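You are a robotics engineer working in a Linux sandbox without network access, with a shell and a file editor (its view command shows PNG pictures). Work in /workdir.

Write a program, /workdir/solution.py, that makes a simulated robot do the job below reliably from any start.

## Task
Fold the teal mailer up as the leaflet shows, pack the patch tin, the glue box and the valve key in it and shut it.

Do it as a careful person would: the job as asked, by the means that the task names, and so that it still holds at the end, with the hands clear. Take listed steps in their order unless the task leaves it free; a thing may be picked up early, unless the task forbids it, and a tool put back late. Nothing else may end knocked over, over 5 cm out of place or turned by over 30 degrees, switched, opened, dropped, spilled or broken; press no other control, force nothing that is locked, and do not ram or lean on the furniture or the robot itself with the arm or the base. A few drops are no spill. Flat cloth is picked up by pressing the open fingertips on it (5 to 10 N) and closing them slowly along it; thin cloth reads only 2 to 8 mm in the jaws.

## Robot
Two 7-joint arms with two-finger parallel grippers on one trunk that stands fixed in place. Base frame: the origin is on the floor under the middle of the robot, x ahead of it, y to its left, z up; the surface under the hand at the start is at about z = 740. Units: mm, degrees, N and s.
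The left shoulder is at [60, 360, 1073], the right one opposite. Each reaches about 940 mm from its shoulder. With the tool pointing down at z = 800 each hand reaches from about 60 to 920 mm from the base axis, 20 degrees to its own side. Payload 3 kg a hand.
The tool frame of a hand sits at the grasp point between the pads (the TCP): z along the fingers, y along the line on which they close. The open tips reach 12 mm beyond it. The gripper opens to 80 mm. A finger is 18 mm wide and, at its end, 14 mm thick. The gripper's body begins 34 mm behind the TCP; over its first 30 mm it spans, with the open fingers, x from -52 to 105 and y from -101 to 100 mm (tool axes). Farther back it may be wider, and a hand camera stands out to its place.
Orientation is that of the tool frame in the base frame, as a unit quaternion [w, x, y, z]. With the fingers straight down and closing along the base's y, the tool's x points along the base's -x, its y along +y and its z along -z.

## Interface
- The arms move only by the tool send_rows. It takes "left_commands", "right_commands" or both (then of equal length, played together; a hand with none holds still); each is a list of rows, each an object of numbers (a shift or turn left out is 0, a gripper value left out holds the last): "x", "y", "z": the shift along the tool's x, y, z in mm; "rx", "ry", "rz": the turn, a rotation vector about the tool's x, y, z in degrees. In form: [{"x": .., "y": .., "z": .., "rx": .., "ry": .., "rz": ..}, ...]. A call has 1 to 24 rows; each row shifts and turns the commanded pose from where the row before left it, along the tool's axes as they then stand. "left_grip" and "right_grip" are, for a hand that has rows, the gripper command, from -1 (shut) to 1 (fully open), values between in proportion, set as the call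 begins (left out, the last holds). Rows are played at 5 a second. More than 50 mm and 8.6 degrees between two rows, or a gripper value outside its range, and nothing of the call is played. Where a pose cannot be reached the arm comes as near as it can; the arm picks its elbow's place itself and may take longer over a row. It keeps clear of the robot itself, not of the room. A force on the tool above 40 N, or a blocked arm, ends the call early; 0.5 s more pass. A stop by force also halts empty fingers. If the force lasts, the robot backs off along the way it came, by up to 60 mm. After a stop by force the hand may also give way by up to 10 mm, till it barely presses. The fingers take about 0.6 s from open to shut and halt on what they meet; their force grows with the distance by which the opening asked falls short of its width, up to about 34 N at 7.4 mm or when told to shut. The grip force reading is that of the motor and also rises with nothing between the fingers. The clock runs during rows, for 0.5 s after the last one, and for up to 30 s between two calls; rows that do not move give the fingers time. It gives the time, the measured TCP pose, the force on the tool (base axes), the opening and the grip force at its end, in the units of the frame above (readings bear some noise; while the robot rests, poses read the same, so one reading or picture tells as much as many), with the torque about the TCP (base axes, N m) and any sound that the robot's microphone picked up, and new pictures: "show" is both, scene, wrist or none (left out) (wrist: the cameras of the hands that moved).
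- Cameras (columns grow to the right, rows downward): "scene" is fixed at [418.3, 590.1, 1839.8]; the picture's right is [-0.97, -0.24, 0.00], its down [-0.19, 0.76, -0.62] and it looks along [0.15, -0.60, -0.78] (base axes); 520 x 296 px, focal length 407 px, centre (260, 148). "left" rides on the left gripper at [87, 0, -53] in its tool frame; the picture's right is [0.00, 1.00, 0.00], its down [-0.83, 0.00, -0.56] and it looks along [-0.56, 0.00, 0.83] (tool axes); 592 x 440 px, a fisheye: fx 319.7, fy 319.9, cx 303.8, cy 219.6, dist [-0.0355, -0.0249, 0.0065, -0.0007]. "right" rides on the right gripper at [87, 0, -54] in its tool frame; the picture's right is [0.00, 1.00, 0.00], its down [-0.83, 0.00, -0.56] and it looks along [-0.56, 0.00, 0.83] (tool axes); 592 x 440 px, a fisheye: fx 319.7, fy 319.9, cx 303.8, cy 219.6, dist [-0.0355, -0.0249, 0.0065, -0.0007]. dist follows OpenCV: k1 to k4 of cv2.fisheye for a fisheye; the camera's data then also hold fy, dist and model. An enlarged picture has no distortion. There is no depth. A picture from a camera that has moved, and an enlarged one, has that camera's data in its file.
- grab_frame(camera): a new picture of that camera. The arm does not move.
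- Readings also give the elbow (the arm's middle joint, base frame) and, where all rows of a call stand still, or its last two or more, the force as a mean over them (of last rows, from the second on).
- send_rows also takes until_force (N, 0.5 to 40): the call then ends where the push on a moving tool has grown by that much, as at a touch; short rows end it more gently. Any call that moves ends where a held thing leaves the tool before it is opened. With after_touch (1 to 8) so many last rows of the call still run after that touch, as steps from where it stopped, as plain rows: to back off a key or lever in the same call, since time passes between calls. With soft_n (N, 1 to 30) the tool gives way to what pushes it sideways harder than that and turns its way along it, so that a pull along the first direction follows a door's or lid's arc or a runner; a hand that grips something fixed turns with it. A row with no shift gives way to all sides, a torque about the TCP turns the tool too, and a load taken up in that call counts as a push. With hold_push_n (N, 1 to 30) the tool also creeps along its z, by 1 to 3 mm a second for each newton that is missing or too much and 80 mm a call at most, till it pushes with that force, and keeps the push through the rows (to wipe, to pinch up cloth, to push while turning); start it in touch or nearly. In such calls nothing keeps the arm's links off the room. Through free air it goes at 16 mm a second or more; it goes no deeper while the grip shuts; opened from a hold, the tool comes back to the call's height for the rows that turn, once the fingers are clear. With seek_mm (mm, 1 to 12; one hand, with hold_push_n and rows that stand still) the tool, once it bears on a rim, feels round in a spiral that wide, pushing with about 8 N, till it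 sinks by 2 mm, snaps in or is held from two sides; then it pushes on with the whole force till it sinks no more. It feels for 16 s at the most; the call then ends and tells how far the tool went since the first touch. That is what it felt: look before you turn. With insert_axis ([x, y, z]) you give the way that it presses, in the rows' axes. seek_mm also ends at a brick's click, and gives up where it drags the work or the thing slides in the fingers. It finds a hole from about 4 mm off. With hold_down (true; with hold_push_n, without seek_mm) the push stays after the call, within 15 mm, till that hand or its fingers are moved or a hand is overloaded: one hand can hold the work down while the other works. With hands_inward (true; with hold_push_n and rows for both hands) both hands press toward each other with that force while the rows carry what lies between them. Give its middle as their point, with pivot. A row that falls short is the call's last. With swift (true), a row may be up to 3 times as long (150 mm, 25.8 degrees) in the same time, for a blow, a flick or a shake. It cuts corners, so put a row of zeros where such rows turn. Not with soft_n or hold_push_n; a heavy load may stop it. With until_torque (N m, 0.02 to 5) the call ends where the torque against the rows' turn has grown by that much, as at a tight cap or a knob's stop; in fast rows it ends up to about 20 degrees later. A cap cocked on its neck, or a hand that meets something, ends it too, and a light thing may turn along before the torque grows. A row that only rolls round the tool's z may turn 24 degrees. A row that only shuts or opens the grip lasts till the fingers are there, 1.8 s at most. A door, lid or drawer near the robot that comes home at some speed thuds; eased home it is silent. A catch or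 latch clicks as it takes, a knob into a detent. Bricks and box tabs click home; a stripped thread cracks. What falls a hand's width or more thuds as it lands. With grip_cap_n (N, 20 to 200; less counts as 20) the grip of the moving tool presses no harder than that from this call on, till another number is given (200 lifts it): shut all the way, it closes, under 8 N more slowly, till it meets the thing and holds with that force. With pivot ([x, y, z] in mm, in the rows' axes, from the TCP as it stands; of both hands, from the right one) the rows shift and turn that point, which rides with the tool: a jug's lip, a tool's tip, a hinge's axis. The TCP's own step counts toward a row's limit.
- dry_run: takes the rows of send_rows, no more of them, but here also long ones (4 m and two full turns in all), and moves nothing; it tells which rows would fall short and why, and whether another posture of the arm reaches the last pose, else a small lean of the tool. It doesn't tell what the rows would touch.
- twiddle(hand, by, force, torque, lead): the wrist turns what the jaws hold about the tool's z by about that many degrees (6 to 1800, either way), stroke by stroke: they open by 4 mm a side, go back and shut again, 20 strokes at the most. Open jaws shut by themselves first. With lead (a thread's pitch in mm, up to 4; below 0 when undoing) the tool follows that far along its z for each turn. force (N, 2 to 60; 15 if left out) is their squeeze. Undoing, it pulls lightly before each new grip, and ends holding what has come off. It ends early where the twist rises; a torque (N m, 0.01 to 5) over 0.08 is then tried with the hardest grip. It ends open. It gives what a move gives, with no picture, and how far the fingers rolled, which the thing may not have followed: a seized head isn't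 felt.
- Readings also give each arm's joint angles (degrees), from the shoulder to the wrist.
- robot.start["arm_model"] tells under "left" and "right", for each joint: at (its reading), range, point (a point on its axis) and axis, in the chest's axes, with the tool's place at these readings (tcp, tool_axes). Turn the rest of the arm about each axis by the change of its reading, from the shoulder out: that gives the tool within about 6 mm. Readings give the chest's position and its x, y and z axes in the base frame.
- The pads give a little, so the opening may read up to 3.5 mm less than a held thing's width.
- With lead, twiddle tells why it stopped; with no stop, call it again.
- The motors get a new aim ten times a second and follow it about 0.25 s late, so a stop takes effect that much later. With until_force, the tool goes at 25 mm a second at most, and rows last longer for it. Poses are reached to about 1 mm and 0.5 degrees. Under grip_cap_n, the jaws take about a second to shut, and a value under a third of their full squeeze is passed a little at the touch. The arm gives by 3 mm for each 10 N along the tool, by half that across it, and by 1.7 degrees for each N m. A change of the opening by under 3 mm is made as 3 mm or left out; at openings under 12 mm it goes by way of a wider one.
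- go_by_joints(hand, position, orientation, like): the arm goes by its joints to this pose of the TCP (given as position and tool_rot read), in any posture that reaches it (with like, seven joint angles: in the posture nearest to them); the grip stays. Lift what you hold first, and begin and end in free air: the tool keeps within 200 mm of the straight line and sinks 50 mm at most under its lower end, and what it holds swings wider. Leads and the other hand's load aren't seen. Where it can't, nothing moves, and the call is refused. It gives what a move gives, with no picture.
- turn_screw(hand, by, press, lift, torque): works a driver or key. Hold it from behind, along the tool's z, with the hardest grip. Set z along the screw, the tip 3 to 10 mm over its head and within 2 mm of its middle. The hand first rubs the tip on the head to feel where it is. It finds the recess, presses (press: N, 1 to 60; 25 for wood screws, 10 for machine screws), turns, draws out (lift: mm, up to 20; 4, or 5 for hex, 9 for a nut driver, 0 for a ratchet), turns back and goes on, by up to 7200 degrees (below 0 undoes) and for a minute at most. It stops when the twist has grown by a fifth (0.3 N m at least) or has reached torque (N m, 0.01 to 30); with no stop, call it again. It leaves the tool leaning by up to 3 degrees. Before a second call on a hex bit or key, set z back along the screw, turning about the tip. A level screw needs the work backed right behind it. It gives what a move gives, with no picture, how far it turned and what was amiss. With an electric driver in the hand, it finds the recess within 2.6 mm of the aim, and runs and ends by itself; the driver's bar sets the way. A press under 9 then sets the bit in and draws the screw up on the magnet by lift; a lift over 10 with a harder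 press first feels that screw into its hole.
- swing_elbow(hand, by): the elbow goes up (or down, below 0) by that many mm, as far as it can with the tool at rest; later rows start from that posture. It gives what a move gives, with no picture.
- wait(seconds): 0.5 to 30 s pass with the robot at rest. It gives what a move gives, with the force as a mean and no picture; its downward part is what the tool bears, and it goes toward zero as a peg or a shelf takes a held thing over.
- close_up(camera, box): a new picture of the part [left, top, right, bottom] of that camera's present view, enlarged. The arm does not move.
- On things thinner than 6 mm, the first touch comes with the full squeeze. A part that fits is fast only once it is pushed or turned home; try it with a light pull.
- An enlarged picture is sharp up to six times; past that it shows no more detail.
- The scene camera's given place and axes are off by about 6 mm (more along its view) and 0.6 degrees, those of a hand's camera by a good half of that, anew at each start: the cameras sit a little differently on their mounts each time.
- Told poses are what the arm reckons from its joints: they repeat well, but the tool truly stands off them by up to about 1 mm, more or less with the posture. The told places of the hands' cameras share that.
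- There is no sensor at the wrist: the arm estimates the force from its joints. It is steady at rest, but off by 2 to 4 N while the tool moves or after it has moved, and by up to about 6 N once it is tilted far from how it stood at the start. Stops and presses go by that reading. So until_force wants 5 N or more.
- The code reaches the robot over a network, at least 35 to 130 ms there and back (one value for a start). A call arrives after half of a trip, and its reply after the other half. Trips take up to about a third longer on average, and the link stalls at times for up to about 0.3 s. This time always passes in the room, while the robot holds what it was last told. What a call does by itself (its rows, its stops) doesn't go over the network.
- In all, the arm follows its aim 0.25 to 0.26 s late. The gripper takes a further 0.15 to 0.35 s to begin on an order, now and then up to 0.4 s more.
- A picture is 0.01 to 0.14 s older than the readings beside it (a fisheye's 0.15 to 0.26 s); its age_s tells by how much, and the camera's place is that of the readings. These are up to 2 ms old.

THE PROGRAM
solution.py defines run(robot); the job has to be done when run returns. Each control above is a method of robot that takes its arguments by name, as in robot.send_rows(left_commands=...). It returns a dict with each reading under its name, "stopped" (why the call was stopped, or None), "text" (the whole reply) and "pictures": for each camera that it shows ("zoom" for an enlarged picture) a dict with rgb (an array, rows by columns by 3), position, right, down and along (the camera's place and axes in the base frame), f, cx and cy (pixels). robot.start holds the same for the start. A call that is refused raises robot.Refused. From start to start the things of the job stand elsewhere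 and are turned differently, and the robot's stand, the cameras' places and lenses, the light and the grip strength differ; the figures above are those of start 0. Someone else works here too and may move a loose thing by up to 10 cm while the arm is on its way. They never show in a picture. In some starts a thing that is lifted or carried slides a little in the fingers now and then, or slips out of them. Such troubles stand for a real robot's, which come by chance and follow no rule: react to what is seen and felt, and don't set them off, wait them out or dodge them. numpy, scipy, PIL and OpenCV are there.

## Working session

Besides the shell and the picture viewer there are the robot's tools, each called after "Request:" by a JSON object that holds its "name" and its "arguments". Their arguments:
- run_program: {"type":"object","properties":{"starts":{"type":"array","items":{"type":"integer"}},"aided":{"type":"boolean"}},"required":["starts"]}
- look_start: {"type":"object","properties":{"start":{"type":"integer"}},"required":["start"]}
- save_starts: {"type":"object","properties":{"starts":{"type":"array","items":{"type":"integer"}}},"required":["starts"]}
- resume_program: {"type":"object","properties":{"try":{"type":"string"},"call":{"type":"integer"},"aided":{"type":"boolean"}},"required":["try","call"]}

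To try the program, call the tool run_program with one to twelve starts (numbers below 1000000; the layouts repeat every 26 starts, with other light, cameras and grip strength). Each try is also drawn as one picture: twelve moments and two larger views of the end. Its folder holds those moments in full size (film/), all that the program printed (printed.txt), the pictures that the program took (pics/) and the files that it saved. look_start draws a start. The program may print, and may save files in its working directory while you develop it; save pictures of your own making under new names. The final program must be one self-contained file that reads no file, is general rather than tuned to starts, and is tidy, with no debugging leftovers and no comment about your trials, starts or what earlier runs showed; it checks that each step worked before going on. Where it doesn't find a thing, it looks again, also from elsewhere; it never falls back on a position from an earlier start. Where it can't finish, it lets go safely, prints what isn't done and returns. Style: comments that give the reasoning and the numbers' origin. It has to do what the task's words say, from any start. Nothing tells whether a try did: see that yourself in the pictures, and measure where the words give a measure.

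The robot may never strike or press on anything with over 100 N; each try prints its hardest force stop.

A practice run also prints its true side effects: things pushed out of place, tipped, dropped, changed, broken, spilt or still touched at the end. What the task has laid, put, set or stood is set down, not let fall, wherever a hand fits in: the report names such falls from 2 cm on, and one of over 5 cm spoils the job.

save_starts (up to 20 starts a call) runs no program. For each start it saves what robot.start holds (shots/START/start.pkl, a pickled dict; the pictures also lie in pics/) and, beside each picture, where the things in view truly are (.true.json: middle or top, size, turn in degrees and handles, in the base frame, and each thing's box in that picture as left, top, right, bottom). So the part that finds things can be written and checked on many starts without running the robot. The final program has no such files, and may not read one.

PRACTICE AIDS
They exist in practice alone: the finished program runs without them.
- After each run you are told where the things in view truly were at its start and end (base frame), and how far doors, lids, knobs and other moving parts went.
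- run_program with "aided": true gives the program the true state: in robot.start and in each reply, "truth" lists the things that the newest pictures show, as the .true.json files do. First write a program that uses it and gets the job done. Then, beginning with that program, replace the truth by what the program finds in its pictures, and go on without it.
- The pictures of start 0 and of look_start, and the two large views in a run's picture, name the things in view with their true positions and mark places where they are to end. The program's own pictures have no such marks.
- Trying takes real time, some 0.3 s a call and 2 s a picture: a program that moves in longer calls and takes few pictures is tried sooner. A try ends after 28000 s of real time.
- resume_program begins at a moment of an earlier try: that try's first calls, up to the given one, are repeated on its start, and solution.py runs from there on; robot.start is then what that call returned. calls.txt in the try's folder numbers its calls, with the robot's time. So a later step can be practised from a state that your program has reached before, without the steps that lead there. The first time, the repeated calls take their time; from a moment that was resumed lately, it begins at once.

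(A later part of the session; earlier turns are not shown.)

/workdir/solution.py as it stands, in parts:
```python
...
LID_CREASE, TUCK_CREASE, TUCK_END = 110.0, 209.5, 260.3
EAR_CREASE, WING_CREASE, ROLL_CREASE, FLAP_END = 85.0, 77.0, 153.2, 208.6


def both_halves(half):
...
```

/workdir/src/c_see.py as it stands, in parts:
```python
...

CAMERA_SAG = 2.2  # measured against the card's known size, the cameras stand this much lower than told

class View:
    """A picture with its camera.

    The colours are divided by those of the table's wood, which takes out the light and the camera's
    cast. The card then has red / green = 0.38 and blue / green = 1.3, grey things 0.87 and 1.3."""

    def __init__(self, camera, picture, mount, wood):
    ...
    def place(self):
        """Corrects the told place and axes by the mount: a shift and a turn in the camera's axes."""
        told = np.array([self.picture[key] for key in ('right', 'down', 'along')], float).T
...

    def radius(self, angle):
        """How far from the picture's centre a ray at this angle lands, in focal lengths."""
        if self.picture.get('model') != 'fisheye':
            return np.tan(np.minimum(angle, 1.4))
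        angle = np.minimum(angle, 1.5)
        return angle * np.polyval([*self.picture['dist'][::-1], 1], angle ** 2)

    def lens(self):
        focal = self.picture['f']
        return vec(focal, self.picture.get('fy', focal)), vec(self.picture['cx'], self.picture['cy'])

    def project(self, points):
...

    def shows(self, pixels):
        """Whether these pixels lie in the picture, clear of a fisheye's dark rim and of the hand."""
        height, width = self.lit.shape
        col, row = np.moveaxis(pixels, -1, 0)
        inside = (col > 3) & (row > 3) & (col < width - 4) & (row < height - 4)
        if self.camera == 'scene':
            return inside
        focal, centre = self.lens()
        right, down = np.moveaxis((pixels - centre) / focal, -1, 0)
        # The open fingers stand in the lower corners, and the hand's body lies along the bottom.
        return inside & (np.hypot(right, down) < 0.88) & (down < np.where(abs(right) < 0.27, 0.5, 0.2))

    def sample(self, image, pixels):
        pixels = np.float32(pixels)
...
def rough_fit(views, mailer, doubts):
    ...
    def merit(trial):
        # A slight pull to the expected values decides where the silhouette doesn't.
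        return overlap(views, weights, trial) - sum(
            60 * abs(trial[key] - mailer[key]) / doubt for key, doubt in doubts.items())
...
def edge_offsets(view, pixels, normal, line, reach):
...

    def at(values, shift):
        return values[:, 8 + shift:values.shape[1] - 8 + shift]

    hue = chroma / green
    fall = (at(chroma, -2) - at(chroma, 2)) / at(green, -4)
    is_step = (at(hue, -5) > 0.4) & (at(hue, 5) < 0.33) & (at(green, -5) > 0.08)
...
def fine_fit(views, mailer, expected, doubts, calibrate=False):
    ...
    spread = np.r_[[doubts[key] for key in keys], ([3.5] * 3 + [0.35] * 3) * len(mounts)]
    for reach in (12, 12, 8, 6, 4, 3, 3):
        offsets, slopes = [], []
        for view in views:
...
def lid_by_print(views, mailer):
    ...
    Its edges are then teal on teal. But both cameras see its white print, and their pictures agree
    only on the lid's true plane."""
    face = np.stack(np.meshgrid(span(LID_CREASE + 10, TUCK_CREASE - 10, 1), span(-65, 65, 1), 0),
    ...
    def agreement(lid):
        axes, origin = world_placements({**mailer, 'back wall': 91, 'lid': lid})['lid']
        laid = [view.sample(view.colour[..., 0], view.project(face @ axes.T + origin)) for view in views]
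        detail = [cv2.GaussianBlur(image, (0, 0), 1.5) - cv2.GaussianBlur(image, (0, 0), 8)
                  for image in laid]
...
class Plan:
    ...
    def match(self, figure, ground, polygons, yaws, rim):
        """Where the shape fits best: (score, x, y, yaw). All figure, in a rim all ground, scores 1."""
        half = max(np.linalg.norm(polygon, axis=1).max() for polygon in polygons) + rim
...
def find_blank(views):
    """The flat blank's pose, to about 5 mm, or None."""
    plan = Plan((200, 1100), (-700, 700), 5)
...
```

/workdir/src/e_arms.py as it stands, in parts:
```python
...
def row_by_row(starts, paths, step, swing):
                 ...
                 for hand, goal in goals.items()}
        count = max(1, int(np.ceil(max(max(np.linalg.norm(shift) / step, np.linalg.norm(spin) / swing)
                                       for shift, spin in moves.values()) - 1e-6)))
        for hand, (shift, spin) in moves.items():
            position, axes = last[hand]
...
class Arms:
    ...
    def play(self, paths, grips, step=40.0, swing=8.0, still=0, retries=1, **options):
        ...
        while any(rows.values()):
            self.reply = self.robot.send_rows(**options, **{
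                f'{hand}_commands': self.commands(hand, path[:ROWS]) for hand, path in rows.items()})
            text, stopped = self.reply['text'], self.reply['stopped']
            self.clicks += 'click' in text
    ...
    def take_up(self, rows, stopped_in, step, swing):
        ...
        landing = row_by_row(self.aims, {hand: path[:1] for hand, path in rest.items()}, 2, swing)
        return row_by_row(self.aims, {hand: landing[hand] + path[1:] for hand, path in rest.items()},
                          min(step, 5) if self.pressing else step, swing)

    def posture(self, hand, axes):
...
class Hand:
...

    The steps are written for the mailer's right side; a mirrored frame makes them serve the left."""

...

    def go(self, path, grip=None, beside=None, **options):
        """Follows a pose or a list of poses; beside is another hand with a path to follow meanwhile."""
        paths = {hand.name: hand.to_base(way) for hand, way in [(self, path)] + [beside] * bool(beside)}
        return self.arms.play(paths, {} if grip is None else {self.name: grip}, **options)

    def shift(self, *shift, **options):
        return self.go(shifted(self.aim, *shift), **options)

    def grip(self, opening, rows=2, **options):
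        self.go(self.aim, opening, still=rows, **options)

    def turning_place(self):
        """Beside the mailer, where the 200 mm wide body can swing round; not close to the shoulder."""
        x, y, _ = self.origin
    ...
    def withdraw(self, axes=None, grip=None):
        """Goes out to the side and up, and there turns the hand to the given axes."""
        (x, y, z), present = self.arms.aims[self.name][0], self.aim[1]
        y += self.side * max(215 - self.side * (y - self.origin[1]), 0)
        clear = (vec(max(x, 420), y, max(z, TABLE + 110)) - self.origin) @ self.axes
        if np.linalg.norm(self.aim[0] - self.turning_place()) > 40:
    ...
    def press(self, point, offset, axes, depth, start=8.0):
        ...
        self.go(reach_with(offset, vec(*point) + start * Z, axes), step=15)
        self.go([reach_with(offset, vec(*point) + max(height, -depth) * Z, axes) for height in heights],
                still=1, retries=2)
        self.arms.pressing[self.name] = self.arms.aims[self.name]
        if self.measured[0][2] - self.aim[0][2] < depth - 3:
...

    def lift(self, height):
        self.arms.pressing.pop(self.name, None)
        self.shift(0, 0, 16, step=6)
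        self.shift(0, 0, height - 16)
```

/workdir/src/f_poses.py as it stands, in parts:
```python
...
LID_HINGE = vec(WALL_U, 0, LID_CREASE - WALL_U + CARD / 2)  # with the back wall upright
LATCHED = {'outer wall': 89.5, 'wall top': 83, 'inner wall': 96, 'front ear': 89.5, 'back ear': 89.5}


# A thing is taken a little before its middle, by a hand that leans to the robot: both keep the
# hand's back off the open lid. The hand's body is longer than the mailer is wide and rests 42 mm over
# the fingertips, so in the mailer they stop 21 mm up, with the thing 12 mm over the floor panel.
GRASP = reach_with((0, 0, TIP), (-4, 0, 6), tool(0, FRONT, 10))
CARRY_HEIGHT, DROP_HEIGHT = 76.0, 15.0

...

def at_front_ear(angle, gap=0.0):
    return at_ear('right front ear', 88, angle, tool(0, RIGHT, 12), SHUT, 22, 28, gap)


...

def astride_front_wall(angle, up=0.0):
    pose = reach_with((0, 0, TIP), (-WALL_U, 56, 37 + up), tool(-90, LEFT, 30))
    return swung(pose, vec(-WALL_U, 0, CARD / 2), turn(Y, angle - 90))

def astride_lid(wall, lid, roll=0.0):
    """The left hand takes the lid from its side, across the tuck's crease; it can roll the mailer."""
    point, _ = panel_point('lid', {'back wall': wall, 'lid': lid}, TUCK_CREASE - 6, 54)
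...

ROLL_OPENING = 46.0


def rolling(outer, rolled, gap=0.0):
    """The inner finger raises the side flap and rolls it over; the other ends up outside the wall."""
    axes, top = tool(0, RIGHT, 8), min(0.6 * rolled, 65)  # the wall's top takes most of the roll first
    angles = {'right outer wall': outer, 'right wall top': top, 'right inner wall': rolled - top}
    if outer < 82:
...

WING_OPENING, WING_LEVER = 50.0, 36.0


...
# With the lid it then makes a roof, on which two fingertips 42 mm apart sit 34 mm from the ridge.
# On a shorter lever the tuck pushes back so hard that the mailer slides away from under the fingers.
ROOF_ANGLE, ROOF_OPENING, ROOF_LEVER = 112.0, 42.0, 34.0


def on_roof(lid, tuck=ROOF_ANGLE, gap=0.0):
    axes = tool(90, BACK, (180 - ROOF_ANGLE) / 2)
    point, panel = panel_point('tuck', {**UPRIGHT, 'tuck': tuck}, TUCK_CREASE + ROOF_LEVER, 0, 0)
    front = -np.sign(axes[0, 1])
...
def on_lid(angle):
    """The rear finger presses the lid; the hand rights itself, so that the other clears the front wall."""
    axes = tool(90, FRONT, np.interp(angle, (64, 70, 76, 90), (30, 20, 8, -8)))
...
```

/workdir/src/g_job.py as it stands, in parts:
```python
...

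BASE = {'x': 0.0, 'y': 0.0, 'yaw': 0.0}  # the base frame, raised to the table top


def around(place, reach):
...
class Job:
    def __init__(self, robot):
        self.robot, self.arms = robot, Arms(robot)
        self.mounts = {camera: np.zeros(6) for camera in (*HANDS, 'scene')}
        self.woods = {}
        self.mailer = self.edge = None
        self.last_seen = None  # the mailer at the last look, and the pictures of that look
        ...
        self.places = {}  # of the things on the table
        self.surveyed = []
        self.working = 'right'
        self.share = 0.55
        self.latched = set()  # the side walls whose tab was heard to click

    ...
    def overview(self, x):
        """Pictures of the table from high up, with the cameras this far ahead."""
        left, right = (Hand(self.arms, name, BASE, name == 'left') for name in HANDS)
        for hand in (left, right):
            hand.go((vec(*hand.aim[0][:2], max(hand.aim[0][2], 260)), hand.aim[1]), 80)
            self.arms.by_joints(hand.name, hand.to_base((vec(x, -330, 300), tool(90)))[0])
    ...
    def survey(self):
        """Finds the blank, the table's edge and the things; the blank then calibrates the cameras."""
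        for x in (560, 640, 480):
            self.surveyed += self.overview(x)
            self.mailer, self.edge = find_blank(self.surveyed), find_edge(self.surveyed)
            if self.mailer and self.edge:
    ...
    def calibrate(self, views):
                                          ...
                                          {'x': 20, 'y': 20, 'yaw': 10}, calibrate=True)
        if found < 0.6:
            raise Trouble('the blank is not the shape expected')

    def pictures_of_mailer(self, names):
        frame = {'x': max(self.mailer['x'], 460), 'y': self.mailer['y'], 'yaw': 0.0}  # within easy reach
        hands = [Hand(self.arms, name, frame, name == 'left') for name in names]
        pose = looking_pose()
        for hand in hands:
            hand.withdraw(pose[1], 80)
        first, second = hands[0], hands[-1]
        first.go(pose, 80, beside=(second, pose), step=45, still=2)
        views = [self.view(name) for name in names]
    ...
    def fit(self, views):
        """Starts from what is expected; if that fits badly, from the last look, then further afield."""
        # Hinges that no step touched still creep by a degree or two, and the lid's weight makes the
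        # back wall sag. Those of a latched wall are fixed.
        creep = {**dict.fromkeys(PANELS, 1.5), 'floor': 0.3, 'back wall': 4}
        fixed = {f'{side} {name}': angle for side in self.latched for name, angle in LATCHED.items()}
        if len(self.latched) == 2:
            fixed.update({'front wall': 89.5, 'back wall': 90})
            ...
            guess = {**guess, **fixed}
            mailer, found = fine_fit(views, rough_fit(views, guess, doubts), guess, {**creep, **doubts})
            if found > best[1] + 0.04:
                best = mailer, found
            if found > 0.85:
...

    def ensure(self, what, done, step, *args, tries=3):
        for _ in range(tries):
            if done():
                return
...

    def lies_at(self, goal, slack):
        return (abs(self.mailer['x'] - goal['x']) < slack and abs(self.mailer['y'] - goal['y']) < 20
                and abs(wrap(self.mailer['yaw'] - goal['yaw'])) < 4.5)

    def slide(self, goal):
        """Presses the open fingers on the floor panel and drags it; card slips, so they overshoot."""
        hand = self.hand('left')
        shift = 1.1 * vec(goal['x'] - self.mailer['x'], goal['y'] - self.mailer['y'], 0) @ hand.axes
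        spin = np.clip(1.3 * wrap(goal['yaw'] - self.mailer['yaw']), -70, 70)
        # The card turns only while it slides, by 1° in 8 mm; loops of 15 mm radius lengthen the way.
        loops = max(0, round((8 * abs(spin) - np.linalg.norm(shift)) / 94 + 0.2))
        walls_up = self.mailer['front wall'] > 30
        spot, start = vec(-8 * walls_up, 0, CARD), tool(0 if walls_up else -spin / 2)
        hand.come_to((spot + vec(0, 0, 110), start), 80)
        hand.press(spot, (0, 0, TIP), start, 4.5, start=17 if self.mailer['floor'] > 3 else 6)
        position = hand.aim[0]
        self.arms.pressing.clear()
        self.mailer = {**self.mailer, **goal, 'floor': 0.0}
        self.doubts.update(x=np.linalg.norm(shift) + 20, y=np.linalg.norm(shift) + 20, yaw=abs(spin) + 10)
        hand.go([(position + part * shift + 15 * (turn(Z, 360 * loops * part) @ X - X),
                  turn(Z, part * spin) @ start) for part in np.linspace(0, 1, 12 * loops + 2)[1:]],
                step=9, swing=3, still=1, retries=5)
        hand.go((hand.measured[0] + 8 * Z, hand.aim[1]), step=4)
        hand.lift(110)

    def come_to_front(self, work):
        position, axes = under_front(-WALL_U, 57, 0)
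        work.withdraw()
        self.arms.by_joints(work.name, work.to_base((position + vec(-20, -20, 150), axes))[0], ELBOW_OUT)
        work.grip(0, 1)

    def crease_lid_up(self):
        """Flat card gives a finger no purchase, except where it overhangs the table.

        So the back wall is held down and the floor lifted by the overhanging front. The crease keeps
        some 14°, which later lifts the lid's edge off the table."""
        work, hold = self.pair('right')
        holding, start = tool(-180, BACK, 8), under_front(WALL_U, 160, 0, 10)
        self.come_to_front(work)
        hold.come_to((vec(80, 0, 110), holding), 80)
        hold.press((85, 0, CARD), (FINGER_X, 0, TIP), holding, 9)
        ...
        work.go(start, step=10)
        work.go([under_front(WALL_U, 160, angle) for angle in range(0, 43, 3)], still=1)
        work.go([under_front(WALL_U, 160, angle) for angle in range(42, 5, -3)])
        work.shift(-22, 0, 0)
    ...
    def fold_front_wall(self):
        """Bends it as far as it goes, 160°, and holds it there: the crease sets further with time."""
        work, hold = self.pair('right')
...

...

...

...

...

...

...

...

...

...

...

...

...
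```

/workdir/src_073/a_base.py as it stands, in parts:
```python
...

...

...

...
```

```bash
cd /workdir && python - <<'E'
import pickle,numpy as np
np.set_printoptions(precision=0,suppress=True,linewidth=220)
for c in pickle.load(open('runs/074_start16/calls.pkl','rb'))[0]:
    if c['k']=='send_rows' and c['at'][-1][0] in('fold_tuck','pinch') and 'right_commands' in c['kw']: print(c['n'],np.array(c['right_joint angles']),np.array(c['right_ft_force']),c['right_grip_width'],c['odd'][:60])
E
cat runs/074_start16/log.txt | cut -c1-200
```

```text
436 [ 21.  25.  10.  96. -13.  64. -57.] [0. 0. 0.] 39.6 
437 [ 21.  29.   9.  98. -14.  57. -55.] [ 0.  0. -1.] 39.6 
438 [ 21.  29.   9.  98. -14.  57. -55.] [ 0.  0. -1.] 2.9 
439 [ 38.  21. -10. 120. -53.  23. -14.] [-2.  0. -0.] 2.9 
440 [ 38.  21. -10. 120. -52.  22. -14.] [-1. -1. -2.] 29.9 
441 [ 39.  12.  -7. 125. -49.  28. -17.] [-0. -2. -2.] 29.9 
442 [ 20.  19.   9. 108.   8.  49. -70.] [ 0.  0. -1.] 0.0 
443 [ 20.  20.   9. 109.   8.  46. -70.] [-0.  1. -0.] 0.0 
444 [ 20.  26.   9. 114.   8.  36. -71.] [-2.  3.  3.] 0.0 
445 [ 20.  20.  10. 114.   8.  42. -70.] [ 0.  0. -2.] 0.0 
446 [ 19.  16.  10. 113.   8.  47. -69.] [-0. -0. -2.] 0.0 
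@ fold_tuck  n429 837s
  L0 n457 q0.76 (585,-5,3) err [ 0.2  0.1 -0.1] tuck=72(+1)
END {'patch tin': ([592.0, -8.0, 751.0], 63.0, 0), 'glue box': ([588.0, 32.0, 751.0], 3.0, 0), 'valve key': ([592.0, -45.0, 751.0], -177.0, 0)}
```

```bash
cd /workdir && for f in src/[a-g]*.py; do python - $f <<'E'
import sys
for i,l in enumerate(open(sys.argv[1]).read().split('\n'),1):
    if len(l)>100: print(sys.argv[1][4],i,len(l),l.strip()[:45])
E
done; python -m pyflakes solution.py 2>&1 | head; python -m pycodestyle --version
```

```text
b 28 103 'tuck': ('lid', (209.5, 0), -Y, both_halves([
b 35 102 'wall top': ('outer wall', 146.3, [(-48.5, 14
b 36 102 'inner wall': ('wall top', 153.2, [(-48.5, 15
b 99 102 within = (col >= 0) & (row >= 0) & (col < sel
b 115 111 TEAL_ENDS = {name: outline.points - 2.7 * out
b 120 101 """The distance at which each ray meets the m
c 5 103 CAMERA_SAG = 2.2  # measured against the card
c 25 101 """Corrects the told place and axes by the mo
c 39 101 return vec(focal, self.picture.get('fy', foca
c 57 101 """Whether these pixels lie in the picture, c
c 66 103 return inside & (np.hypot(right, down) < 0.88
c 255 105 laid = [view.sample(view.colour[..., 0], view
c 300 103 """Where the shape fits best: (score, x, y, y
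d 20 104 return [(u + radius * sind(angle), radius * c
e 58 102 count = max(1, int(np.ceil(max(max(np.linalg.
e 106 101 f'{hand}_commands': self.commands(hand, path[
e 136 101 return row_by_row(self.aims, {hand: landing[h
e 177 101 The steps are written for the mailer's right 
e 206 104 """Follows a pose or a list of poses; beside 
e 207 104 paths = {hand.name: hand.to_base(way) for han
e 217 103 """Beside the mailer, where the 200 mm wide b
e 247 104 self.go([reach_with(offset, vec(*point) + max
f 8 101 LATCHED = {'outer wall': 89.5, 'wall top': 83
f 12 102 # hand's back off the open lid. The hand's bo
f 91 102 """The left hand takes the lid from its side,
f 111 102 """The inner finger raises the side flap and 
f 112 103 axes, top = tool(0, RIGHT, 8), min(0.6 * roll
f 162 101 # On a shorter lever the tuck pushes back so 
f 175 107 """The rear finger presses the lid; the hand 
g 71 102 """Finds the blank, the table's edge and the 
g 105 105 frame = {'x': max(self.mailer['x'], 460), 'y'
g 129 104 """Starts from what is expected; if that fits
g 133 101 fixed = {f'{side} {name}': angle for side in 
g 145 104 mailer, found = fine_fit(views, rough_fit(vie
g 204 102 """Presses the open fingers on the floor pane
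g 208 101 # The card turns only while it slides, by 1° 
g 217 106 self.doubts.update(x=np.linalg.norm(shift) + 
g 227 105 self.arms.by_joints(work.name, work.to_base((
g 233 101 So the back wall is held down and the floor l
g 250 102 """Bends it as far as it goes, 160°, and hold
g 272 101 """Half way with the floor held down; then, w
g 276 109 start = shifted(start, 0, 0, max(0, 17.5 - st
g 314 106 work.go([at_back_ear(back, angle, 50) for ang
g 329 103 work.go([at_back_ear(back, angle, 0) for angl
g 350 101 The other hand holds the lid. That keeps the 
g 387 101 self.expect({f'{side} outer wall': 60, f'{sid
g 397 102 work.go((clamp[0] - 0.15 * lean * Z, turn(X, 
g 481 101 """Carries lid and tuck down together until t
g 500 105 """The tuck's end passes the front wall's top
g 501 104 way = [on_roof(angle) for angle in range(43, 
g 534 101 """Picks the thing off the table; gives the h
g 541 102 # It may be moved while the arm is on its way
g 571 107 corners = np.array(polygon, float) @ turn(Z, 
g 574 102 for start, end, polygons in ((self.mailer, go
g 578 101 mark({key: start[key] + part * (end[key] - st
g 609 106 self.ensure(f'set the {thing.name} aside', la
g 616 107 hand.go([shifted(GRASP, *(shift + height * Z)
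g 623 110 return (vec(*place[:2], 0) - vec(self.mailer[
g 659 104 """It comes down at u = -47, lower than the t
g 671 101 At an edge close to the robot the mailer goes
g 686 101 """Each check asks for the least angle at whi
g 694 102 self.ensure(f'fold the {side} ears', lambda: 
g 709 102 self.ensure(f'fold the {side} wing', self.res
g 710 102 with suppress(Trouble):  # the tuck may still
python3.13: No module named pyflakes
python3.13: No module named pycodestyle
```

```bash
cd /workdir && rm -rf src_pre && cp -r src src_pre && python - <<'E'
from ed import *
# ---------------- a
block('a', '"""Folds the teal', 'import re', '''"""Folds the teal mailer, packs the patch tin, the glue box and the valve key in it and shuts it.

The mailer is modelled as 17 stiff panels on hinges. Between the steps both hand cameras look at it
and the model is fitted to their pictures. The fit tells whether the last step worked, and it gives
the frame in which the next step is laid out. A step that didn't work is tried again.

Mailer frame: the origin lies on the table under the middle of the floor panel; u points to the lid,
v to the left, z up. Millimetres, degrees, newtons and seconds throughout. A pose is a pair
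(position, rotation matrix) of a hand's TCP.

Where the numbers come from: sizes are those of the card, the things and the gripper. Folded card
springs back (see set_after), so each crease is bent well past the angle at which it is to rest.
Offsets of 10 to 15 mm are the gap from which a finger approaches, those of 30 mm and more take a
hand clear of the card before it travels.
"""
''')
sub('a', "TABLE = 740.0  # height of the table top in the base frame", "TABLE = 740.0  # height of the table top in the base frame, from the robot's data")
# ---------------- b
sub('b', """    'tuck': ('lid', (209.5, 0), -Y, both_halves([(209.5, 72), (240, 72), (254.3, 66.3), (260.3, 52)])),
""", """    'tuck': ('lid', (209.5, 0), -Y, both_halves(
        [(209.5, 72), (240, 72), (254.3, 66.3), (260.3, 52)])),
""")
sub('b', """    'wall top': ('outer wall', 146.3, [(-48.5, 146.3), (48.5, 146.3), (48.5, 153.2), (-48.5, 153.2)]),
    'inner wall': ('wall top', 153.2, [(-48.5, 153.2), (48.5, 153.2), (45.5, 208.6), (-45.5, 208.6)]),
""", """    'wall top': ('outer wall', 146.3,
                 [(-48.5, 146.3), (48.5, 146.3), (48.5, 153.2), (-48.5, 153.2)]),
    'inner wall': ('wall top', 153.2,
                   [(-48.5, 153.2), (48.5, 153.2), (45.5, 208.6), (-45.5, 208.6)]),
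""")
sub('b', """        within = (col >= 0) & (row >= 0) & (col < self.raster.shape[1]) & (row < self.raster.shape[0])
""", """        height, width = self.raster.shape
        within = (col >= 0) & (row >= 0) & (col < width) & (row < height)
""")
sub('b', '''as a raster to look up what lies inside it."""''', '''as a raster (4 cells a mm) of what it covers."""''')
sub('b', """TEAL_ENDS = {name: outline.points - 2.7 * outline.normals * outline.borders([PANELS[name][0] or name])[:, None]
             for name, outline in OUTLINES.items()}
""", """TEAL_ENDS = {name: outline.points
             - 2.7 * outline.normals * outline.borders([PANELS[name][0] or name])[:, None]
             for name, outline in OUTLINES.items()}
""")
sub('b', '''"""The distance at which each ray meets the mailer (inf if it doesn't), and if on a teal face."""''', '''"""How far off each ray meets the mailer (inf if it doesn't), and whether on a teal face."""''')
# ---------------- c
sub('c', "CAMERA_SAG = 2.2  # measured against the card's known size, the cameras stand this much lower than told", "CAMERA_SAG = 2.2  # measured against the card's size, the cameras stand this much lower than told")
sub('c', '''"""Corrects the told place and axes by the mount: a shift and a turn in the camera's axes."""''', '''"""Corrects the told place and axes by the mount: a shift and a turn in camera axes."""''')
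sub('c', """        focal = self.picture['f']
        return vec(focal, self.picture.get('fy', focal)), vec(self.picture['cx'], self.picture['cy'])
""", """        data = self.picture
        return vec(data['f'], data.get('fy', data['f'])), vec(data['cx'], data['cy'])
""")
block('c', "    def radius(", "    def lens(", '''    def radius(self, angle):
        """How far from the centre a ray at this angle lands, in focal lengths (OpenCV fisheye)."""
        angle = np.minimum(angle, 1.5)  # radians; beyond the rim the polynomial turns back
        return angle * np.polyval([*self.picture['dist'][::-1], 1], angle ** 2)

''')
sub('c', "data.get('fy', data['f'])", "data['fy']")
block('c', "    def shows(", "    def sample(", '''    def shows(self, pixels):
        """Whether these pixels lie in the picture, clear of its dark rim and of the hand."""
        height, width = self.lit.shape
        col, row = np.moveaxis(pixels, -1, 0)
        inside = (col > 3) & (row > 3) & (col < width - 4) & (row < height - 4)
        focal, centre = self.lens()
        right, down = np.moveaxis((pixels - centre) / focal, -1, 0)
        # The open fingers stand in the lower corners, and the hand's body lies along the bottom.
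        lowest = np.where(abs(right) < 0.27, 0.5, 0.2)
        return inside & (np.hypot(right, down) < 0.88) & (down < lowest)

''')
sub('c', '''    """A picture with its camera.

    The colours are divided by those of the table's wood, which takes out the light and the camera's
    cast. The card then has red / green = 0.38 and blue / green = 1.3, grey things 0.87 and 1.3."""
''', '''    """A picture with its hand camera.

    The colours are divided by those of the table's wood, which takes out the light and the camera's
    cast. The card then has red / green = 0.38 and blue / green = 1.3, grey things 0.87 and 1.3;
    the thresholds lie between these."""
''')
sub('c', """        laid = [view.sample(view.colour[..., 0], view.project(face @ axes.T + origin)) for view in views]
""", """        points = face @ axes.T + origin
        laid = [view.sample(view.colour[..., 0], view.project(points)) for view in views]
""")
sub('c', '''    only on the lid's true plane."""''', '''    only on the lid's true plane, where they correlate by 0.9 or so."""''')
sub('c', '''"""Where the shape fits best: (score, x, y, yaw). All figure, in a rim all ground, scores 1."""''', '''"""Where the shape fits best: (score, x, y, yaw). Figure in a rim of ground scores 1."""''')
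sub('c', "    for reach in (12, 12, 8, 6, 4, 3, 3):\n", "    for reach in (12, 12, 8, 6, 4, 3, 3):  # pixels; the search narrows as the fit closes in\n")
sub('c', "        # A slight pull to the expected values decides where the silhouette doesn't.\n", "        # A slight pull (60 pixels a doubt) to what is expected decides where the picture doesn't.\n")
sub('c', "    def at(values, shift):\n", "    def at(values, shift):  # in half pixels\n")
sub('c', "    hue = chroma / green\n", "    hue = chroma / green  # 0.62 on teal, 0 on wood\n")
sub('c', '''"""The flat blank's pose, to about 5 mm, or None."""''', '''"""The flat blank's pose, to about 5 mm, or None if less than a third of it fits anywhere."""''')
# ---------------- d
sub('d', """    return [(u + radius * sind(angle), radius * cosd(angle)) for angle in range(0, 360, 360 // corners)]
""", """    angles = range(0, 360, 360 // corners)
    return [(u + radius * sind(angle), radius * cosd(angle)) for angle in angles]
""")
sub('d', '''    """The table's near edge: where it crosses y = 0, and the yaw of its inward normal."""
''', '''    """The table's near edge: where it crosses y = 0, and the yaw of its inward normal.

    It is the straight line across which the share of wood and card rises most."""
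''')
block('d', "# They lie side by side", "THINGS = (", '''# Sizes as measured from above. The things lie side by side, the long ones along u, 4 mm or more
# apart. The outer slots leave the fingers, 24 mm thick at the walls' top, clear of the side walls
# (v = 78 inside), and leave room for the lid's wings. The tin goes last, taken where it is widest.
''')
# ---------------- e
sub('e', """        count = max(1, int(np.ceil(max(max(np.linalg.norm(shift) / step, np.linalg.norm(spin) / swing)
                                       for shift, spin in moves.values()) - 1e-6)))
""", """        length = max(max(np.linalg.norm(shift) / step, np.linalg.norm(spin) / swing)
                     for shift, spin in moves.values())
        count = max(1, int(np.ceil(length - 1e-6)))
""")
sub('e', """            self.reply = self.robot.send_rows(**options, **{
                f'{hand}_commands': self.commands(hand, path[:ROWS]) for hand, path in rows.items()})
""", """            commands = {f'{hand}_commands': self.commands(hand, path[:ROWS])
                        for hand, path in rows.items()}
            self.reply = self.robot.send_rows(**commands, **options)
""")
sub('e', """        return row_by_row(self.aims, {hand: landing[hand] + path[1:] for hand, path in rest.items()},
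                          min(step, 5) if self.pressing else step, swing)
""", """        rest = {hand: landing[hand] + path[1:] for hand, path in rest.items()}
        return row_by_row(self.aims, rest, min(step, 5) if self.pressing else step, swing)
""")
sub('e', '''The steps are written for the mailer's right side; a mirrored frame makes them serve the left."""''', '''The steps are written for the mailer's right side; a mirrored frame turns them to the left."""''')
block('e', "    def go(self, path", "    def shift(", '''    def go(self, path, grip=None, beside=None, **options):
        """Follows a pose or a list of poses; beside is another hand and the path it follows."""
        paths = {self.name: self.to_base(path)}
        if beside:
            paths[beside[0].name] = beside[0].to_base(beside[1])
        return self.arms.play(paths, {} if grip is None else {self.name: grip}, **options)

''')
sub('e', '''"""Beside the mailer, where the 200 mm wide body can swing round; not close to the shoulder."""''', '''"""Beside the mailer, where the 200 mm wide body can swing round, not near the shoulder."""''')
sub('e', '''        """Goes out to the side and up, and there turns the hand to the given axes."""
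''', '''        """Goes out to the side and up, and there turns the hand to the given axes.

        At 215 mm from the middle it is past the flat side flap, and its body past the wings."""
''')
sub('e', """        self.go([reach_with(offset, vec(*point) + max(height, -depth) * Z, axes) for height in heights],
                still=1, retries=2)
""", """        self.go([reach_with(offset, vec(*point) + max(height, -depth) * Z, axes)
                 for height in heights], still=1, retries=2)
""")
sub('e', '''    def lift(self, height):
''', '''    def lift(self, height):
        """Ends a press: slowly until the fingers are off the card, then up to this height."""
''')
sub('e', '''    def grip(self, opening, rows=2, **options):
''', '''    def grip(self, opening, rows=2, **options):
        """The resting rows, 0.2 s each, give the fingers their time."""
''')
# ---------------- f
sub('f', """LATCHED = {'outer wall': 89.5, 'wall top': 83, 'inner wall': 96, 'front ear': 89.5, 'back ear': 89.5}

""", """LATCHED = {  # the angles at which its tab holds a finished side
    'outer wall': 89.5, 'wall top': 83, 'inner wall': 96, 'front ear': 89.5, 'back ear': 89.5}
""")
block('f', "# A thing is taken a little", "GRASP =", '''# A thing is taken a little before its middle, by a hand that leans to the robot: both keep the
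# hand's back off the open lid. The hand's body is longer than the mailer is wide and rests 42 mm
# over the fingertips, so in the mailer they stop 21 mm up, with the thing 12 mm over the floor
# panel. It is carried with its underside 16 mm over the 60 mm high walls.
''')
sub('f', '''"""The left hand takes the lid from its side, across the tuck's crease; it can roll the mailer."""''', '''"""The left hand takes the lid from its side, across the tuck's crease, and can roll it."""''')
sub('f', '''    """The inner finger raises the side flap and rolls it over; the other ends up outside the wall."""
    axes, top = tool(0, RIGHT, 8), min(0.6 * rolled, 65)  # the wall's top takes most of the roll first
''', '''    """The inner finger raises the side flap and rolls it over; the other ends outside the wall."""
    axes, top = tool(0, RIGHT, 8), min(0.6 * rolled, 65)  # the wall's top takes more roll at first
''')
sub('f', "ROLL_OPENING = 46.0\n", "ROLL_OPENING = 46.0  # the 10 mm thick wall, and the 36 mm lever on which the inner wall is pushed\n")
sub('f', "WING_OPENING, WING_LEVER = 50.0, 36.0\n", "WING_OPENING, WING_LEVER = 50.0, 36.0  # the wing is 48 mm long, and swings between the fingers\n")
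sub('f', "# On a shorter lever the tuck pushes back so hard that the mailer slides away from under the fingers.\n", "# On a shorter lever the tuck pushes back hard enough to slide the mailer from under the fingers.\n")
sub('f', '''def on_roof(lid, tuck=ROOF_ANGLE, gap=0.0):
''', '''def on_roof(lid, tuck=ROOF_ANGLE, gap=0.0):
    """One finger bears on the tuck, the other on the lid, and the hand swings with both."""
''')
sub('f', '''"""The rear finger presses the lid; the hand rights itself, so that the other clears the front wall."""''', '''"""The rear finger presses the lid; the hand rights itself so the other clears the wall."""''')
sub('f', '''def at_front_ear(angle, gap=0.0):
''', '''def at_front_ear(angle, gap=0.0):
    """Shut fingers from above push the 47 mm long ear round, 28 mm from its crease."""
''')
sub('f', '''def astride_front_wall(angle, up=0.0):
''', '''def astride_front_wall(angle, up=0.0):
    """The left hand takes the wall from above, at its far end from the working hand."""
''')
E
sed -n '/^class Job/,/^    def slide/p' src/g_job.py | grep -n "" | awk 'length>104' | cut -c1-60; python - <<'E'
import pickle
L=pickle.load(open('/workdir/runs/073_start25/looks.pkl','rb'))
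print([ (k,v) for k,v in L[-1]['views'][0][1].items() if k in('model','fy','dist','f')])
E
```

```text
51:        """Finds the blank, the table's edge and the thin
85:        frame = {'x': max(self.mailer['x'], 460), 'y': se
109:        """Starts from what is expected; if that fits ba
113:        fixed = {f'{side} {name}': angle for side in sel
125:            mailer, found = fine_fit(views, rough_fit(vi
[('f', 319.7), ('fy', 319.9), ('dist', array([-0.0355, -0.0249,  0.0065, -0.0007])), ('model', 'fisheye')]
```

```bash
cd /workdir && python - <<'E'
from ed import *
sub('d', " and leave room for the lid's wings. The tin goes last, taken where it is widest.", " and leave room for the lid's wings.")
sub('g', "self.mounts = {camera: np.zeros(6) for camera in (*HANDS, 'scene')}", "self.mounts = {camera: np.zeros(6) for camera in HANDS}  # see View.place")
sub('g', """        self.woods = {}
""", """        self.woods = {}  # the table's colour as each camera last saw it
""")
sub('g', """        self.surveyed = []
        self.working = 'right'
        self.share = 0.55
""", """        self.surveyed = []  # pictures of the whole table
        self.working = 'right'  # the hand that isn't just holding
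        self.share = 0.55  # see set_after
""")
sub('g', '''        """Pictures of the table from high up, with the cameras this far ahead."""
''', '''        """Four pictures of the table from 300 mm up, with the hands this far ahead.

        The hands are spun so that their cameras look inward, and the fingers hide nothing there."""
''')
sub('g', '''"""Finds the blank, the table's edge and the things; the blank then calibrates the cameras."""''', '''"""Finds the blank, the table's edge and the things; the blank calibrates the cameras."""''')
sub('g', """        for x in (560, 640, 480):
            self.surveyed += self.overview(x)
""", """        for x in LOOKOUTS:
            self.surveyed += self.overview(x)
""")
sub('g', """        for x in (560, 640, 480):
            if not self.places""", """        for x in LOOKOUTS:
            if not self.places""")
sub('g', """raised to the table top
""", """raised to the table top
LOOKOUTS = 560, 640, 480  # x from which to search the table: mid reach first, then far, then near
""")
sub('g', """        if found < 0.6:
""", """        if found < 0.6:  # a flat blank shows nearly all of its edges
""")
sub('g', """        frame = {'x': max(self.mailer['x'], 460), 'y': self.mailer['y'], 'yaw': 0.0}  # within easy reach
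""", """        # Nearer to the robot than 460 mm, the arms can't take the looking pose.
        frame = {'x': max(self.mailer['x'], 460), 'y': self.mailer['y'], 'yaw': 0.0}
""")
sub('g', '''        """Starts from what is expected; if that fits badly, from the last look, then further afield."""
''', '''        """Fits from what is expected; if that fits badly, from the last look, then further afield.

        The last search covers the 100 mm by which someone may have moved the mailer."""
''')
sub('g', """        fixed = {f'{side} {name}': angle for side in self.latched for name, angle in LATCHED.items()}
""", """        fixed = {f'{side} {name}': LATCHED[name] for side in self.latched for name in LATCHED}
""")
sub('g', """            mailer, found = fine_fit(views, rough_fit(views, guess, doubts), guess, {**creep, **doubts})
            if found > best[1] + 0.04:
""", """            rough = rough_fit(views, guess, doubts)
            mailer, found = fine_fit(views, rough, guess, {**creep, **doubts})
            if found > best[1] + 0.04:  # a less likely start has to fit clearly better
""")
sub('g', '''    def ensure(self, what, done, step, *args, tries=3):
''', '''    def ensure(self, what, done, step, *args, tries=3):
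        """Runs the step and looks, until done() holds for what was seen."""
''')
sub('g', '''    def lies_at(self, goal, slack):
''', '''    def lies_at(self, goal, slack):
        """The steps follow the mailer's frame; only the overhang and the arms' reach set limits."""
''')
block('g', "    def slide(self, goal):", "    def crease_lid_up(", '''    def slide(self, goal):
        """Presses the open fingers on the floor panel with about 10 N and drags it.

        The card slips under them, so they go a tenth further and turn a third more."""
        hand = self.hand('left')
        shift = 1.1 * vec(goal['x'] - self.mailer['x'], goal['y'] - self.mailer['y'], 0) @ hand.axes
        spin = np.clip(1.3 * wrap(goal['yaw'] - self.mailer['yaw']), -70, 70)
        # The card turns only while it slides, by 1° in 8 mm; loops of 94 mm lengthen the way.
        way = np.linalg.norm(shift)
        loops = max(0, round((8 * abs(spin) - way) / 94 + 0.2))
        walls_up = self.mailer['front wall'] > 30
        spot, start = vec(-8 * walls_up, 0, CARD), tool(0 if walls_up else -spin / 2)
        hand.come_to((spot + vec(0, 0, 110), start), OPEN)
        hand.press(spot, (0, 0, TIP), start, 4.5, start=17 if self.mailer['floor'] > 3 else 6)
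        position = hand.aim[0]
        self.arms.pressing.clear()
        self.mailer = {**self.mailer, **goal, 'floor': 0.0}
        self.doubts.update(x=way + 20, y=way + 20, yaw=abs(spin) + 10)
        hand.go([(position + part * shift + 15 * (turn(Z, 360 * loops * part) @ X - X),
                  turn(Z, part * spin) @ start) for part in np.linspace(0, 1, 12 * loops + 2)[1:]],
                step=9, swing=3, still=1, retries=5)
        hand.go((hand.measured[0] + 8 * Z, hand.aim[1]), step=4)
        hand.lift(110)

    def come_to_front(self, work):
        position, axes = under_front(-WALL_U, FRONT_HEIGHT, 0)
        above = work.to_base((position + vec(-20, -20, 150), axes))[0]
        work.withdraw()
        self.arms.by_joints(work.name, above, ELBOW_OUT)
        work.grip(0, 1)

''')
sub('b', "EAR_CREASE, WING_CREASE, ROLL_CREASE, FLAP_END = 85.0, 77.0, 153.2, 208.6\n", "EAR_CREASE, WING_CREASE, ROLL_CREASE, FLAP_END = 85.0, 77.0, 153.2, 208.6\nFRONT_HEIGHT = 57.0\n")
sub('g', "under_front(-WALL_U, 57, angle, gap, np.interp(angle, (100, 140), (15, 3)))", "under_front(-WALL_U, FRONT_HEIGHT, angle, gap,\n                               np.interp(angle, (100, 140), (15, 3)))")
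sub('g', '''        So the back wall is held down and the floor lifted by the overhanging front. The crease keeps
        some 14°, which later lifts the lid's edge off the table."""
        work, hold = self.pair('right')
        holding, start = tool(-180, BACK, 8), under_front(WALL_U, 160, 0, 10)
''', '''        So the back wall is held down and the floor lifted to 42° by the overhanging front. The
        crease keeps some 14°, which later lifts the lid's edge off the table."""
        work, hold = self.pair('right')
        lever = 2 * WALL_U + FRONT_HEIGHT
        holding, start = tool(-180, BACK, 8), under_front(WALL_U, lever, 0, 10)
''')
sub('g', "[under_front(WALL_U, 160, angle) for angle in range(0, 43, 3)]", "[under_front(WALL_U, lever, angle) for angle in range(0, 43, 3)]")
sub('g', "[under_front(WALL_U, 160, angle) for angle in range(42, 5, -3)]", "[under_front(WALL_U, lever, angle) for angle in range(42, 5, -3)]")
sub('g', '''"""Bends it as far as it goes, 160°, and holds it there: the crease sets further with time."""''', '''"""Bends it as far as it goes, 160°, and holds it there: a crease sets further with time."""''')
sub('g', '''"""Half way with the floor held down; then, with that hand moved out to the flap, to 145°."""''', '''"""Half way with the floor held down; then, with that hand moved to the flap, to 145°."""''')
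sub('g', """        start = shifted(start, 0, 0, max(0, 17.5 - start[0][2]))  # the fingertips pass 2.5 mm over the table
""", """        start = shifted(start, 0, 0, max(0, 17.5 - start[0][2]))  # the tips clear the table by 2.5
""")
sub('g', '''        """Bends both ears of a side in, far enough for them to stay."""
''', '''        """Bends both ears of a side in: the front one to 180°, the back one as far as 150°."""
''')
sub('g', """            work.go([at_back_ear(back, angle, 50) for angle in [*range(0, 101, 10), *range(90, 29, -10)]])
""", """            work.go([at_back_ear(back, angle, 50)
                     for angle in [*range(0, 101, 10), *range(90, 29, -10)]])
""")
sub('g', """        work.go([at_back_ear(back, angle, 0) for angle in [*range(50, 151, 10), *range(140, 69, -10)]])
""", """        work.go([at_back_ear(back, angle, 0)
                 for angle in [*range(50, 151, 10), *range(140, 69, -10)]])
""")
sub('g', '''    def pinch(hand, thickness):
''', '''    def pinch(hand, thickness):
        """Shuts the fingers on the card; their opening tells whether they got it."""
''')
sub('g', '''        The other hand holds the lid. That keeps the back wall upright, so that its ear is low enough
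        for the flap to pass, and it rolls the mailer to lift the flat flap off the table."""
''', '''        The other hand holds the lid. That keeps the back wall upright, so that its ear is low
        enough for the flap to pass, and it rolls the mailer to lift the flat flap off the table."""
''')
sub('g', '''    def raise_flap(self, side, lid):
''', '''    def raise_flap(self, side, lid):
        """A roll of 11° lifts the flap's end by 55 mm; the fingers go under and bend it to 80°."""
''')
sub('g', '''    def roll_flap(self, side):
''', '''    def roll_flap(self, side):
        """Rolls the flap over between the fingers, then clamps the double wall until it clicks."""
''')
sub('g', """        self.expect({f'{side} outer wall': 60, f'{side} wall top': 45, f'{side} inner wall': 50}, 45)
""", """        unlatched = {'outer wall': 60, 'wall top': 45, 'inner wall': 50}
        self.expect({f'{side} {name}': angle for name, angle in unlatched.items()}, 45)
""")
sub('g', """                    work.go((clamp[0] - 0.15 * lean * Z, turn(X, -lean) @ clamp[1]), swing=2, still=1)
""", """                    leant = clamp[0] - 0.15 * lean * Z, turn(X, -lean) @ clamp[1]
                    work.go(leant, swing=2, still=1)
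""")
sub('g', "        self.pinch(hold, 9.5)\n", "        self.pinch(hold, 9.5)  # outer wall, ear and inner wall\n")
sub('g', '''        """Turns it in the fingers to 70°, so that it stays slanted, and then pushes it down."""
''', '''        """Turns it in the fingers to 70°, so that it stays slanted; then pushes it down to 144°."""
''')
sub('g', '''        """A wing finds its own way into the box only if it rests at 86° or more."""
''', '''        """A wing finds its own way into the box only if it rests at 86° or more.

        So it is pushed round, pinched against the lid and held there while its crease sets."""
''')
sub('g', '''        """Tips the mailer over its rear edge, so that the things slide to the back wall."""
''', '''        """Tips the mailer by 50° over its rear edge, so that the things slide to the back wall."""
''')
sub('g', '''        """Carries lid and tuck down together until the tuck is inside; then presses the lid home."""
''', '''        """Carries lid and tuck down together until the tuck is inside; then presses the lid home.

        The press is aimed 6° past level, to make up for the give of the arm."""
''')
sub('g', "        if lid < 66:\n", "        if lid < 66:  # the tuck is still outside\n")
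sub('g', '''        """The tuck's end passes the front wall's top at 60°; if it lands there, it holds the hand up."""
        way = [on_roof(angle) for angle in range(43, 65, 3)] + [on_lid(angle) for angle in (66, 68, 70)]
''', '''        """The tuck's end passes the front wall's top at 60°; landing there, it holds the hand up."""
        way = [on_roof(angle) for angle in range(43, 65, 3)]
        way += [on_lid(angle) for angle in (66, 68, 70)]
''')
sub('g', '''    def place_of(self, thing):
''', '''    def place_of(self, thing):
        """Where it was last seen; if it was lost, it is looked for from one lookout after another."""
''')
sub('g', '''"""Picks the thing off the table; gives the hand, and the thing's yaw in the hand's frame."""''', '''"""Picks the thing off the table; gives the hand, and the thing's yaw in its frame."""''')
sub('g', "            # It may be moved while the arm is on its way, so the hand goes down only on a fresh look.\n", "            # It may be moved while the arm is on its way, so the hand goes down on a fresh look.\n")
sub('g', """        # After a fall it may lie on its side.
""", """        # The pads give about 1 mm. After a fall the thing may lie on its side.
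""")
sub('g', '''    def release(self, hand):
''', '''    def release(self, hand):
        """Opens by only 5 mm a side, since a wall or another thing may be close, and rises."""
''')
sub('g', """            corners = np.array(polygon, float) @ turn(Z, frame['yaw'])[:2, :2].T + (frame['x'], frame['y'])
            cv2.fillPoly(busy, [np.int32((corners - plan.points[0, 0])[:, ::-1] / plan.cell)], 1)

        for start, end, polygons in ((self.mailer, goals[0], [panel[3] for panel in PANELS.values()]),
                                     (*goals, [rectangle(-55, 55, -FLAP_END, FLAP_END)])):
            for part in np.linspace(0, 1.15, 12):
                for polygon in polygons:
                    mark({key: start[key] + part * (end[key] - start[key]) for key in BASE}, polygon)
""", """            corners = np.array(polygon, float) @ turn(Z, frame['yaw'])[:2, :2].T
            corners += (frame['x'], frame['y']) - plan.points[0, 0]
            cv2.fillPoly(busy, [np.int32(corners[:, ::-1] / plan.cell)], 1)

        flat = [panel[3] for panel in PANELS.values()]
        walls_up = [rectangle(-55, 55, -FLAP_END, FLAP_END)]
        for start, end, polygons in (self.mailer, goals[0], flat), (*goals, walls_up):
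            for part in np.linspace(0, 1.15, 12):  # a slide may overshoot
                frame = {key: start[key] + part * (end[key] - start[key]) for key in BASE}
                for polygon in polygons:
                    mark(frame, polygon)
""")
sub('g', '''        """Sets aside each thing that lies where the folding needs room."""
''', '''        """Sets aside each thing that lies where the folding needs room.

        It goes to the nearest bare spot that is clear with 14 mm to spare, and where an open hand
        can take it again without touching a neighbour."""
''')
sub('g', """            self.ensure(f'set the {thing.name} aside', lambda: is_clear(thing), set_aside, thing, tries=5)
""", """            self.ensure(f'set the {thing.name} aside', lambda: is_clear(thing), set_aside, thing,
                        tries=5)
""")
sub('g', """        hand.go([shifted(GRASP, *(shift + height * Z)) for height in (5, 3.5, 2, 1, 0.3)], step=5, still=1,
                until_force=8)
""", """        hand.go([shifted(GRASP, *(shift + height * Z)) for height in (5, 3.5, 2, 1, 0.3)],
                step=5, still=1, until_force=8)
""")
sub('g', '''"""Carries it just high enough to clear the other things."""''', '''"""Carries it 8 mm over the other things, sets it down and looks where it lies."""''')
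sub('g', """        return (vec(*place[:2], 0) - vec(self.mailer['x'], self.mailer['y'], 0)) @ turn(Z, self.mailer['yaw'])
""", """        offset = vec(place[0] - self.mailer['x'], place[1] - self.mailer['y'], 0)
        return offset @ turn(Z, self.mailer['yaw'])
""")
sub('g', '''    def pack(self, thing):
''', '''    def pack(self, thing):
        """Brings the thing in over a side wall, in front of the wing, and lowers it to its slot."""
''')
sub('g', '''"""It comes down at u = -47, lower than the things' tops; the longest reaches 45 mm each way."""''', '''"""It comes down at u = -47, below the things' tops; the longest reaches 45 mm each way."""''')
sub('g', '''At an edge close to the robot the mailer goes to the left, so the right arm isn't cramped."""''', '''At an edge close to the robot it lies further left, so that the right arm isn't cramped."""''')
sub('g', '''"""Each check asks for the least angle at which the next step can reach or pass the panel."""''', '''"""Each check asks for the least angle at which later steps can reach or pass the panel."""''')
sub('g', """            self.ensure(f'fold the {side} ears', lambda: self.ears_are_in(side), self.fold_ears, side)
""", """            self.ensure(f'fold the {side} ears', lambda: self.ears_are_in(side),
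                        self.fold_ears, side)
""")
sub('g', """            self.ensure(f'fold the {side} wing', self.rests(f'{side} wing', 85), self.fold_wing, side)
        with suppress(Trouble):  # the tuck may still push the things back, so the lid is tried anyway
""", """            self.ensure(f'fold the {side} wing', self.rests(f'{side} wing', 85),
                        self.fold_wing, side)
        with suppress(Trouble):  # the tuck may yet push the things back, so the lid is tried anyway
""")
import re
s=open('src/g_job.py').read()
s=s.replace("hand.aim[1]), 80)","hand.aim[1]), OPEN)").replace("hand.withdraw(pose[1], 80)","hand.withdraw(pose[1], OPEN)").replace("first.go(pose, 80,","first.go(pose, OPEN,").replace("110), holding), 80)","110), holding), OPEN)").replace("110), tool(0)), 80)","110), tool(0)), OPEN)").replace("0, 0, 130), 80,","0, 0, 130), OPEN,")
open('src/g_job.py','w').write(s)
E
./b.sh; python - <<'E'
for i,l in enumerate(open('/workdir/solution.py').read().split('\n'),1):
    if len(l)>100: print(i,len(l),l.strip())
E
grep -n "\b80\b" solution.py | cut -c1-120; wc -l solution.py
```

```text
1609 101 """The tuck's end passes the front wall's top at 60°; landing there, it holds the hand up."""
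1630 102 """Where it was last seen; if it was lost, it is looked for from one lookout after another."""
638:OPEN = 80  # the widest opening
981:                  np.interp(angle, (20, 80), (37, 33)), gap)
1281:                    hand.go(backed_off(hand.aim, 80), step=20, retries=2)
1335:        hold.come_to((vec(80, 0, 110), holding), OPEN)
1383:            work.go([under_lid(angle) for angle in [*span(wall + 5, 80, 5), *range(75, 29, -5)]])
1418:        work.come_to(shifted(start, -5, -30, 80), 0)
1467:        hold.go(backed_off(hold.aim, 80), step=25)
1470:        """A roll of 11° lifts the flap's end by 55 mm; the fingers go under and bend it to 80°."""
1473:        work.come_to(shifted(start, 0, -60, 80), 0)
1481:        work.shift(0, 0, 80)
1486:        outer, clicks = min(self.mailer[f'{side} outer wall'], 80), self.arms.clicks
1849 solution.py
```

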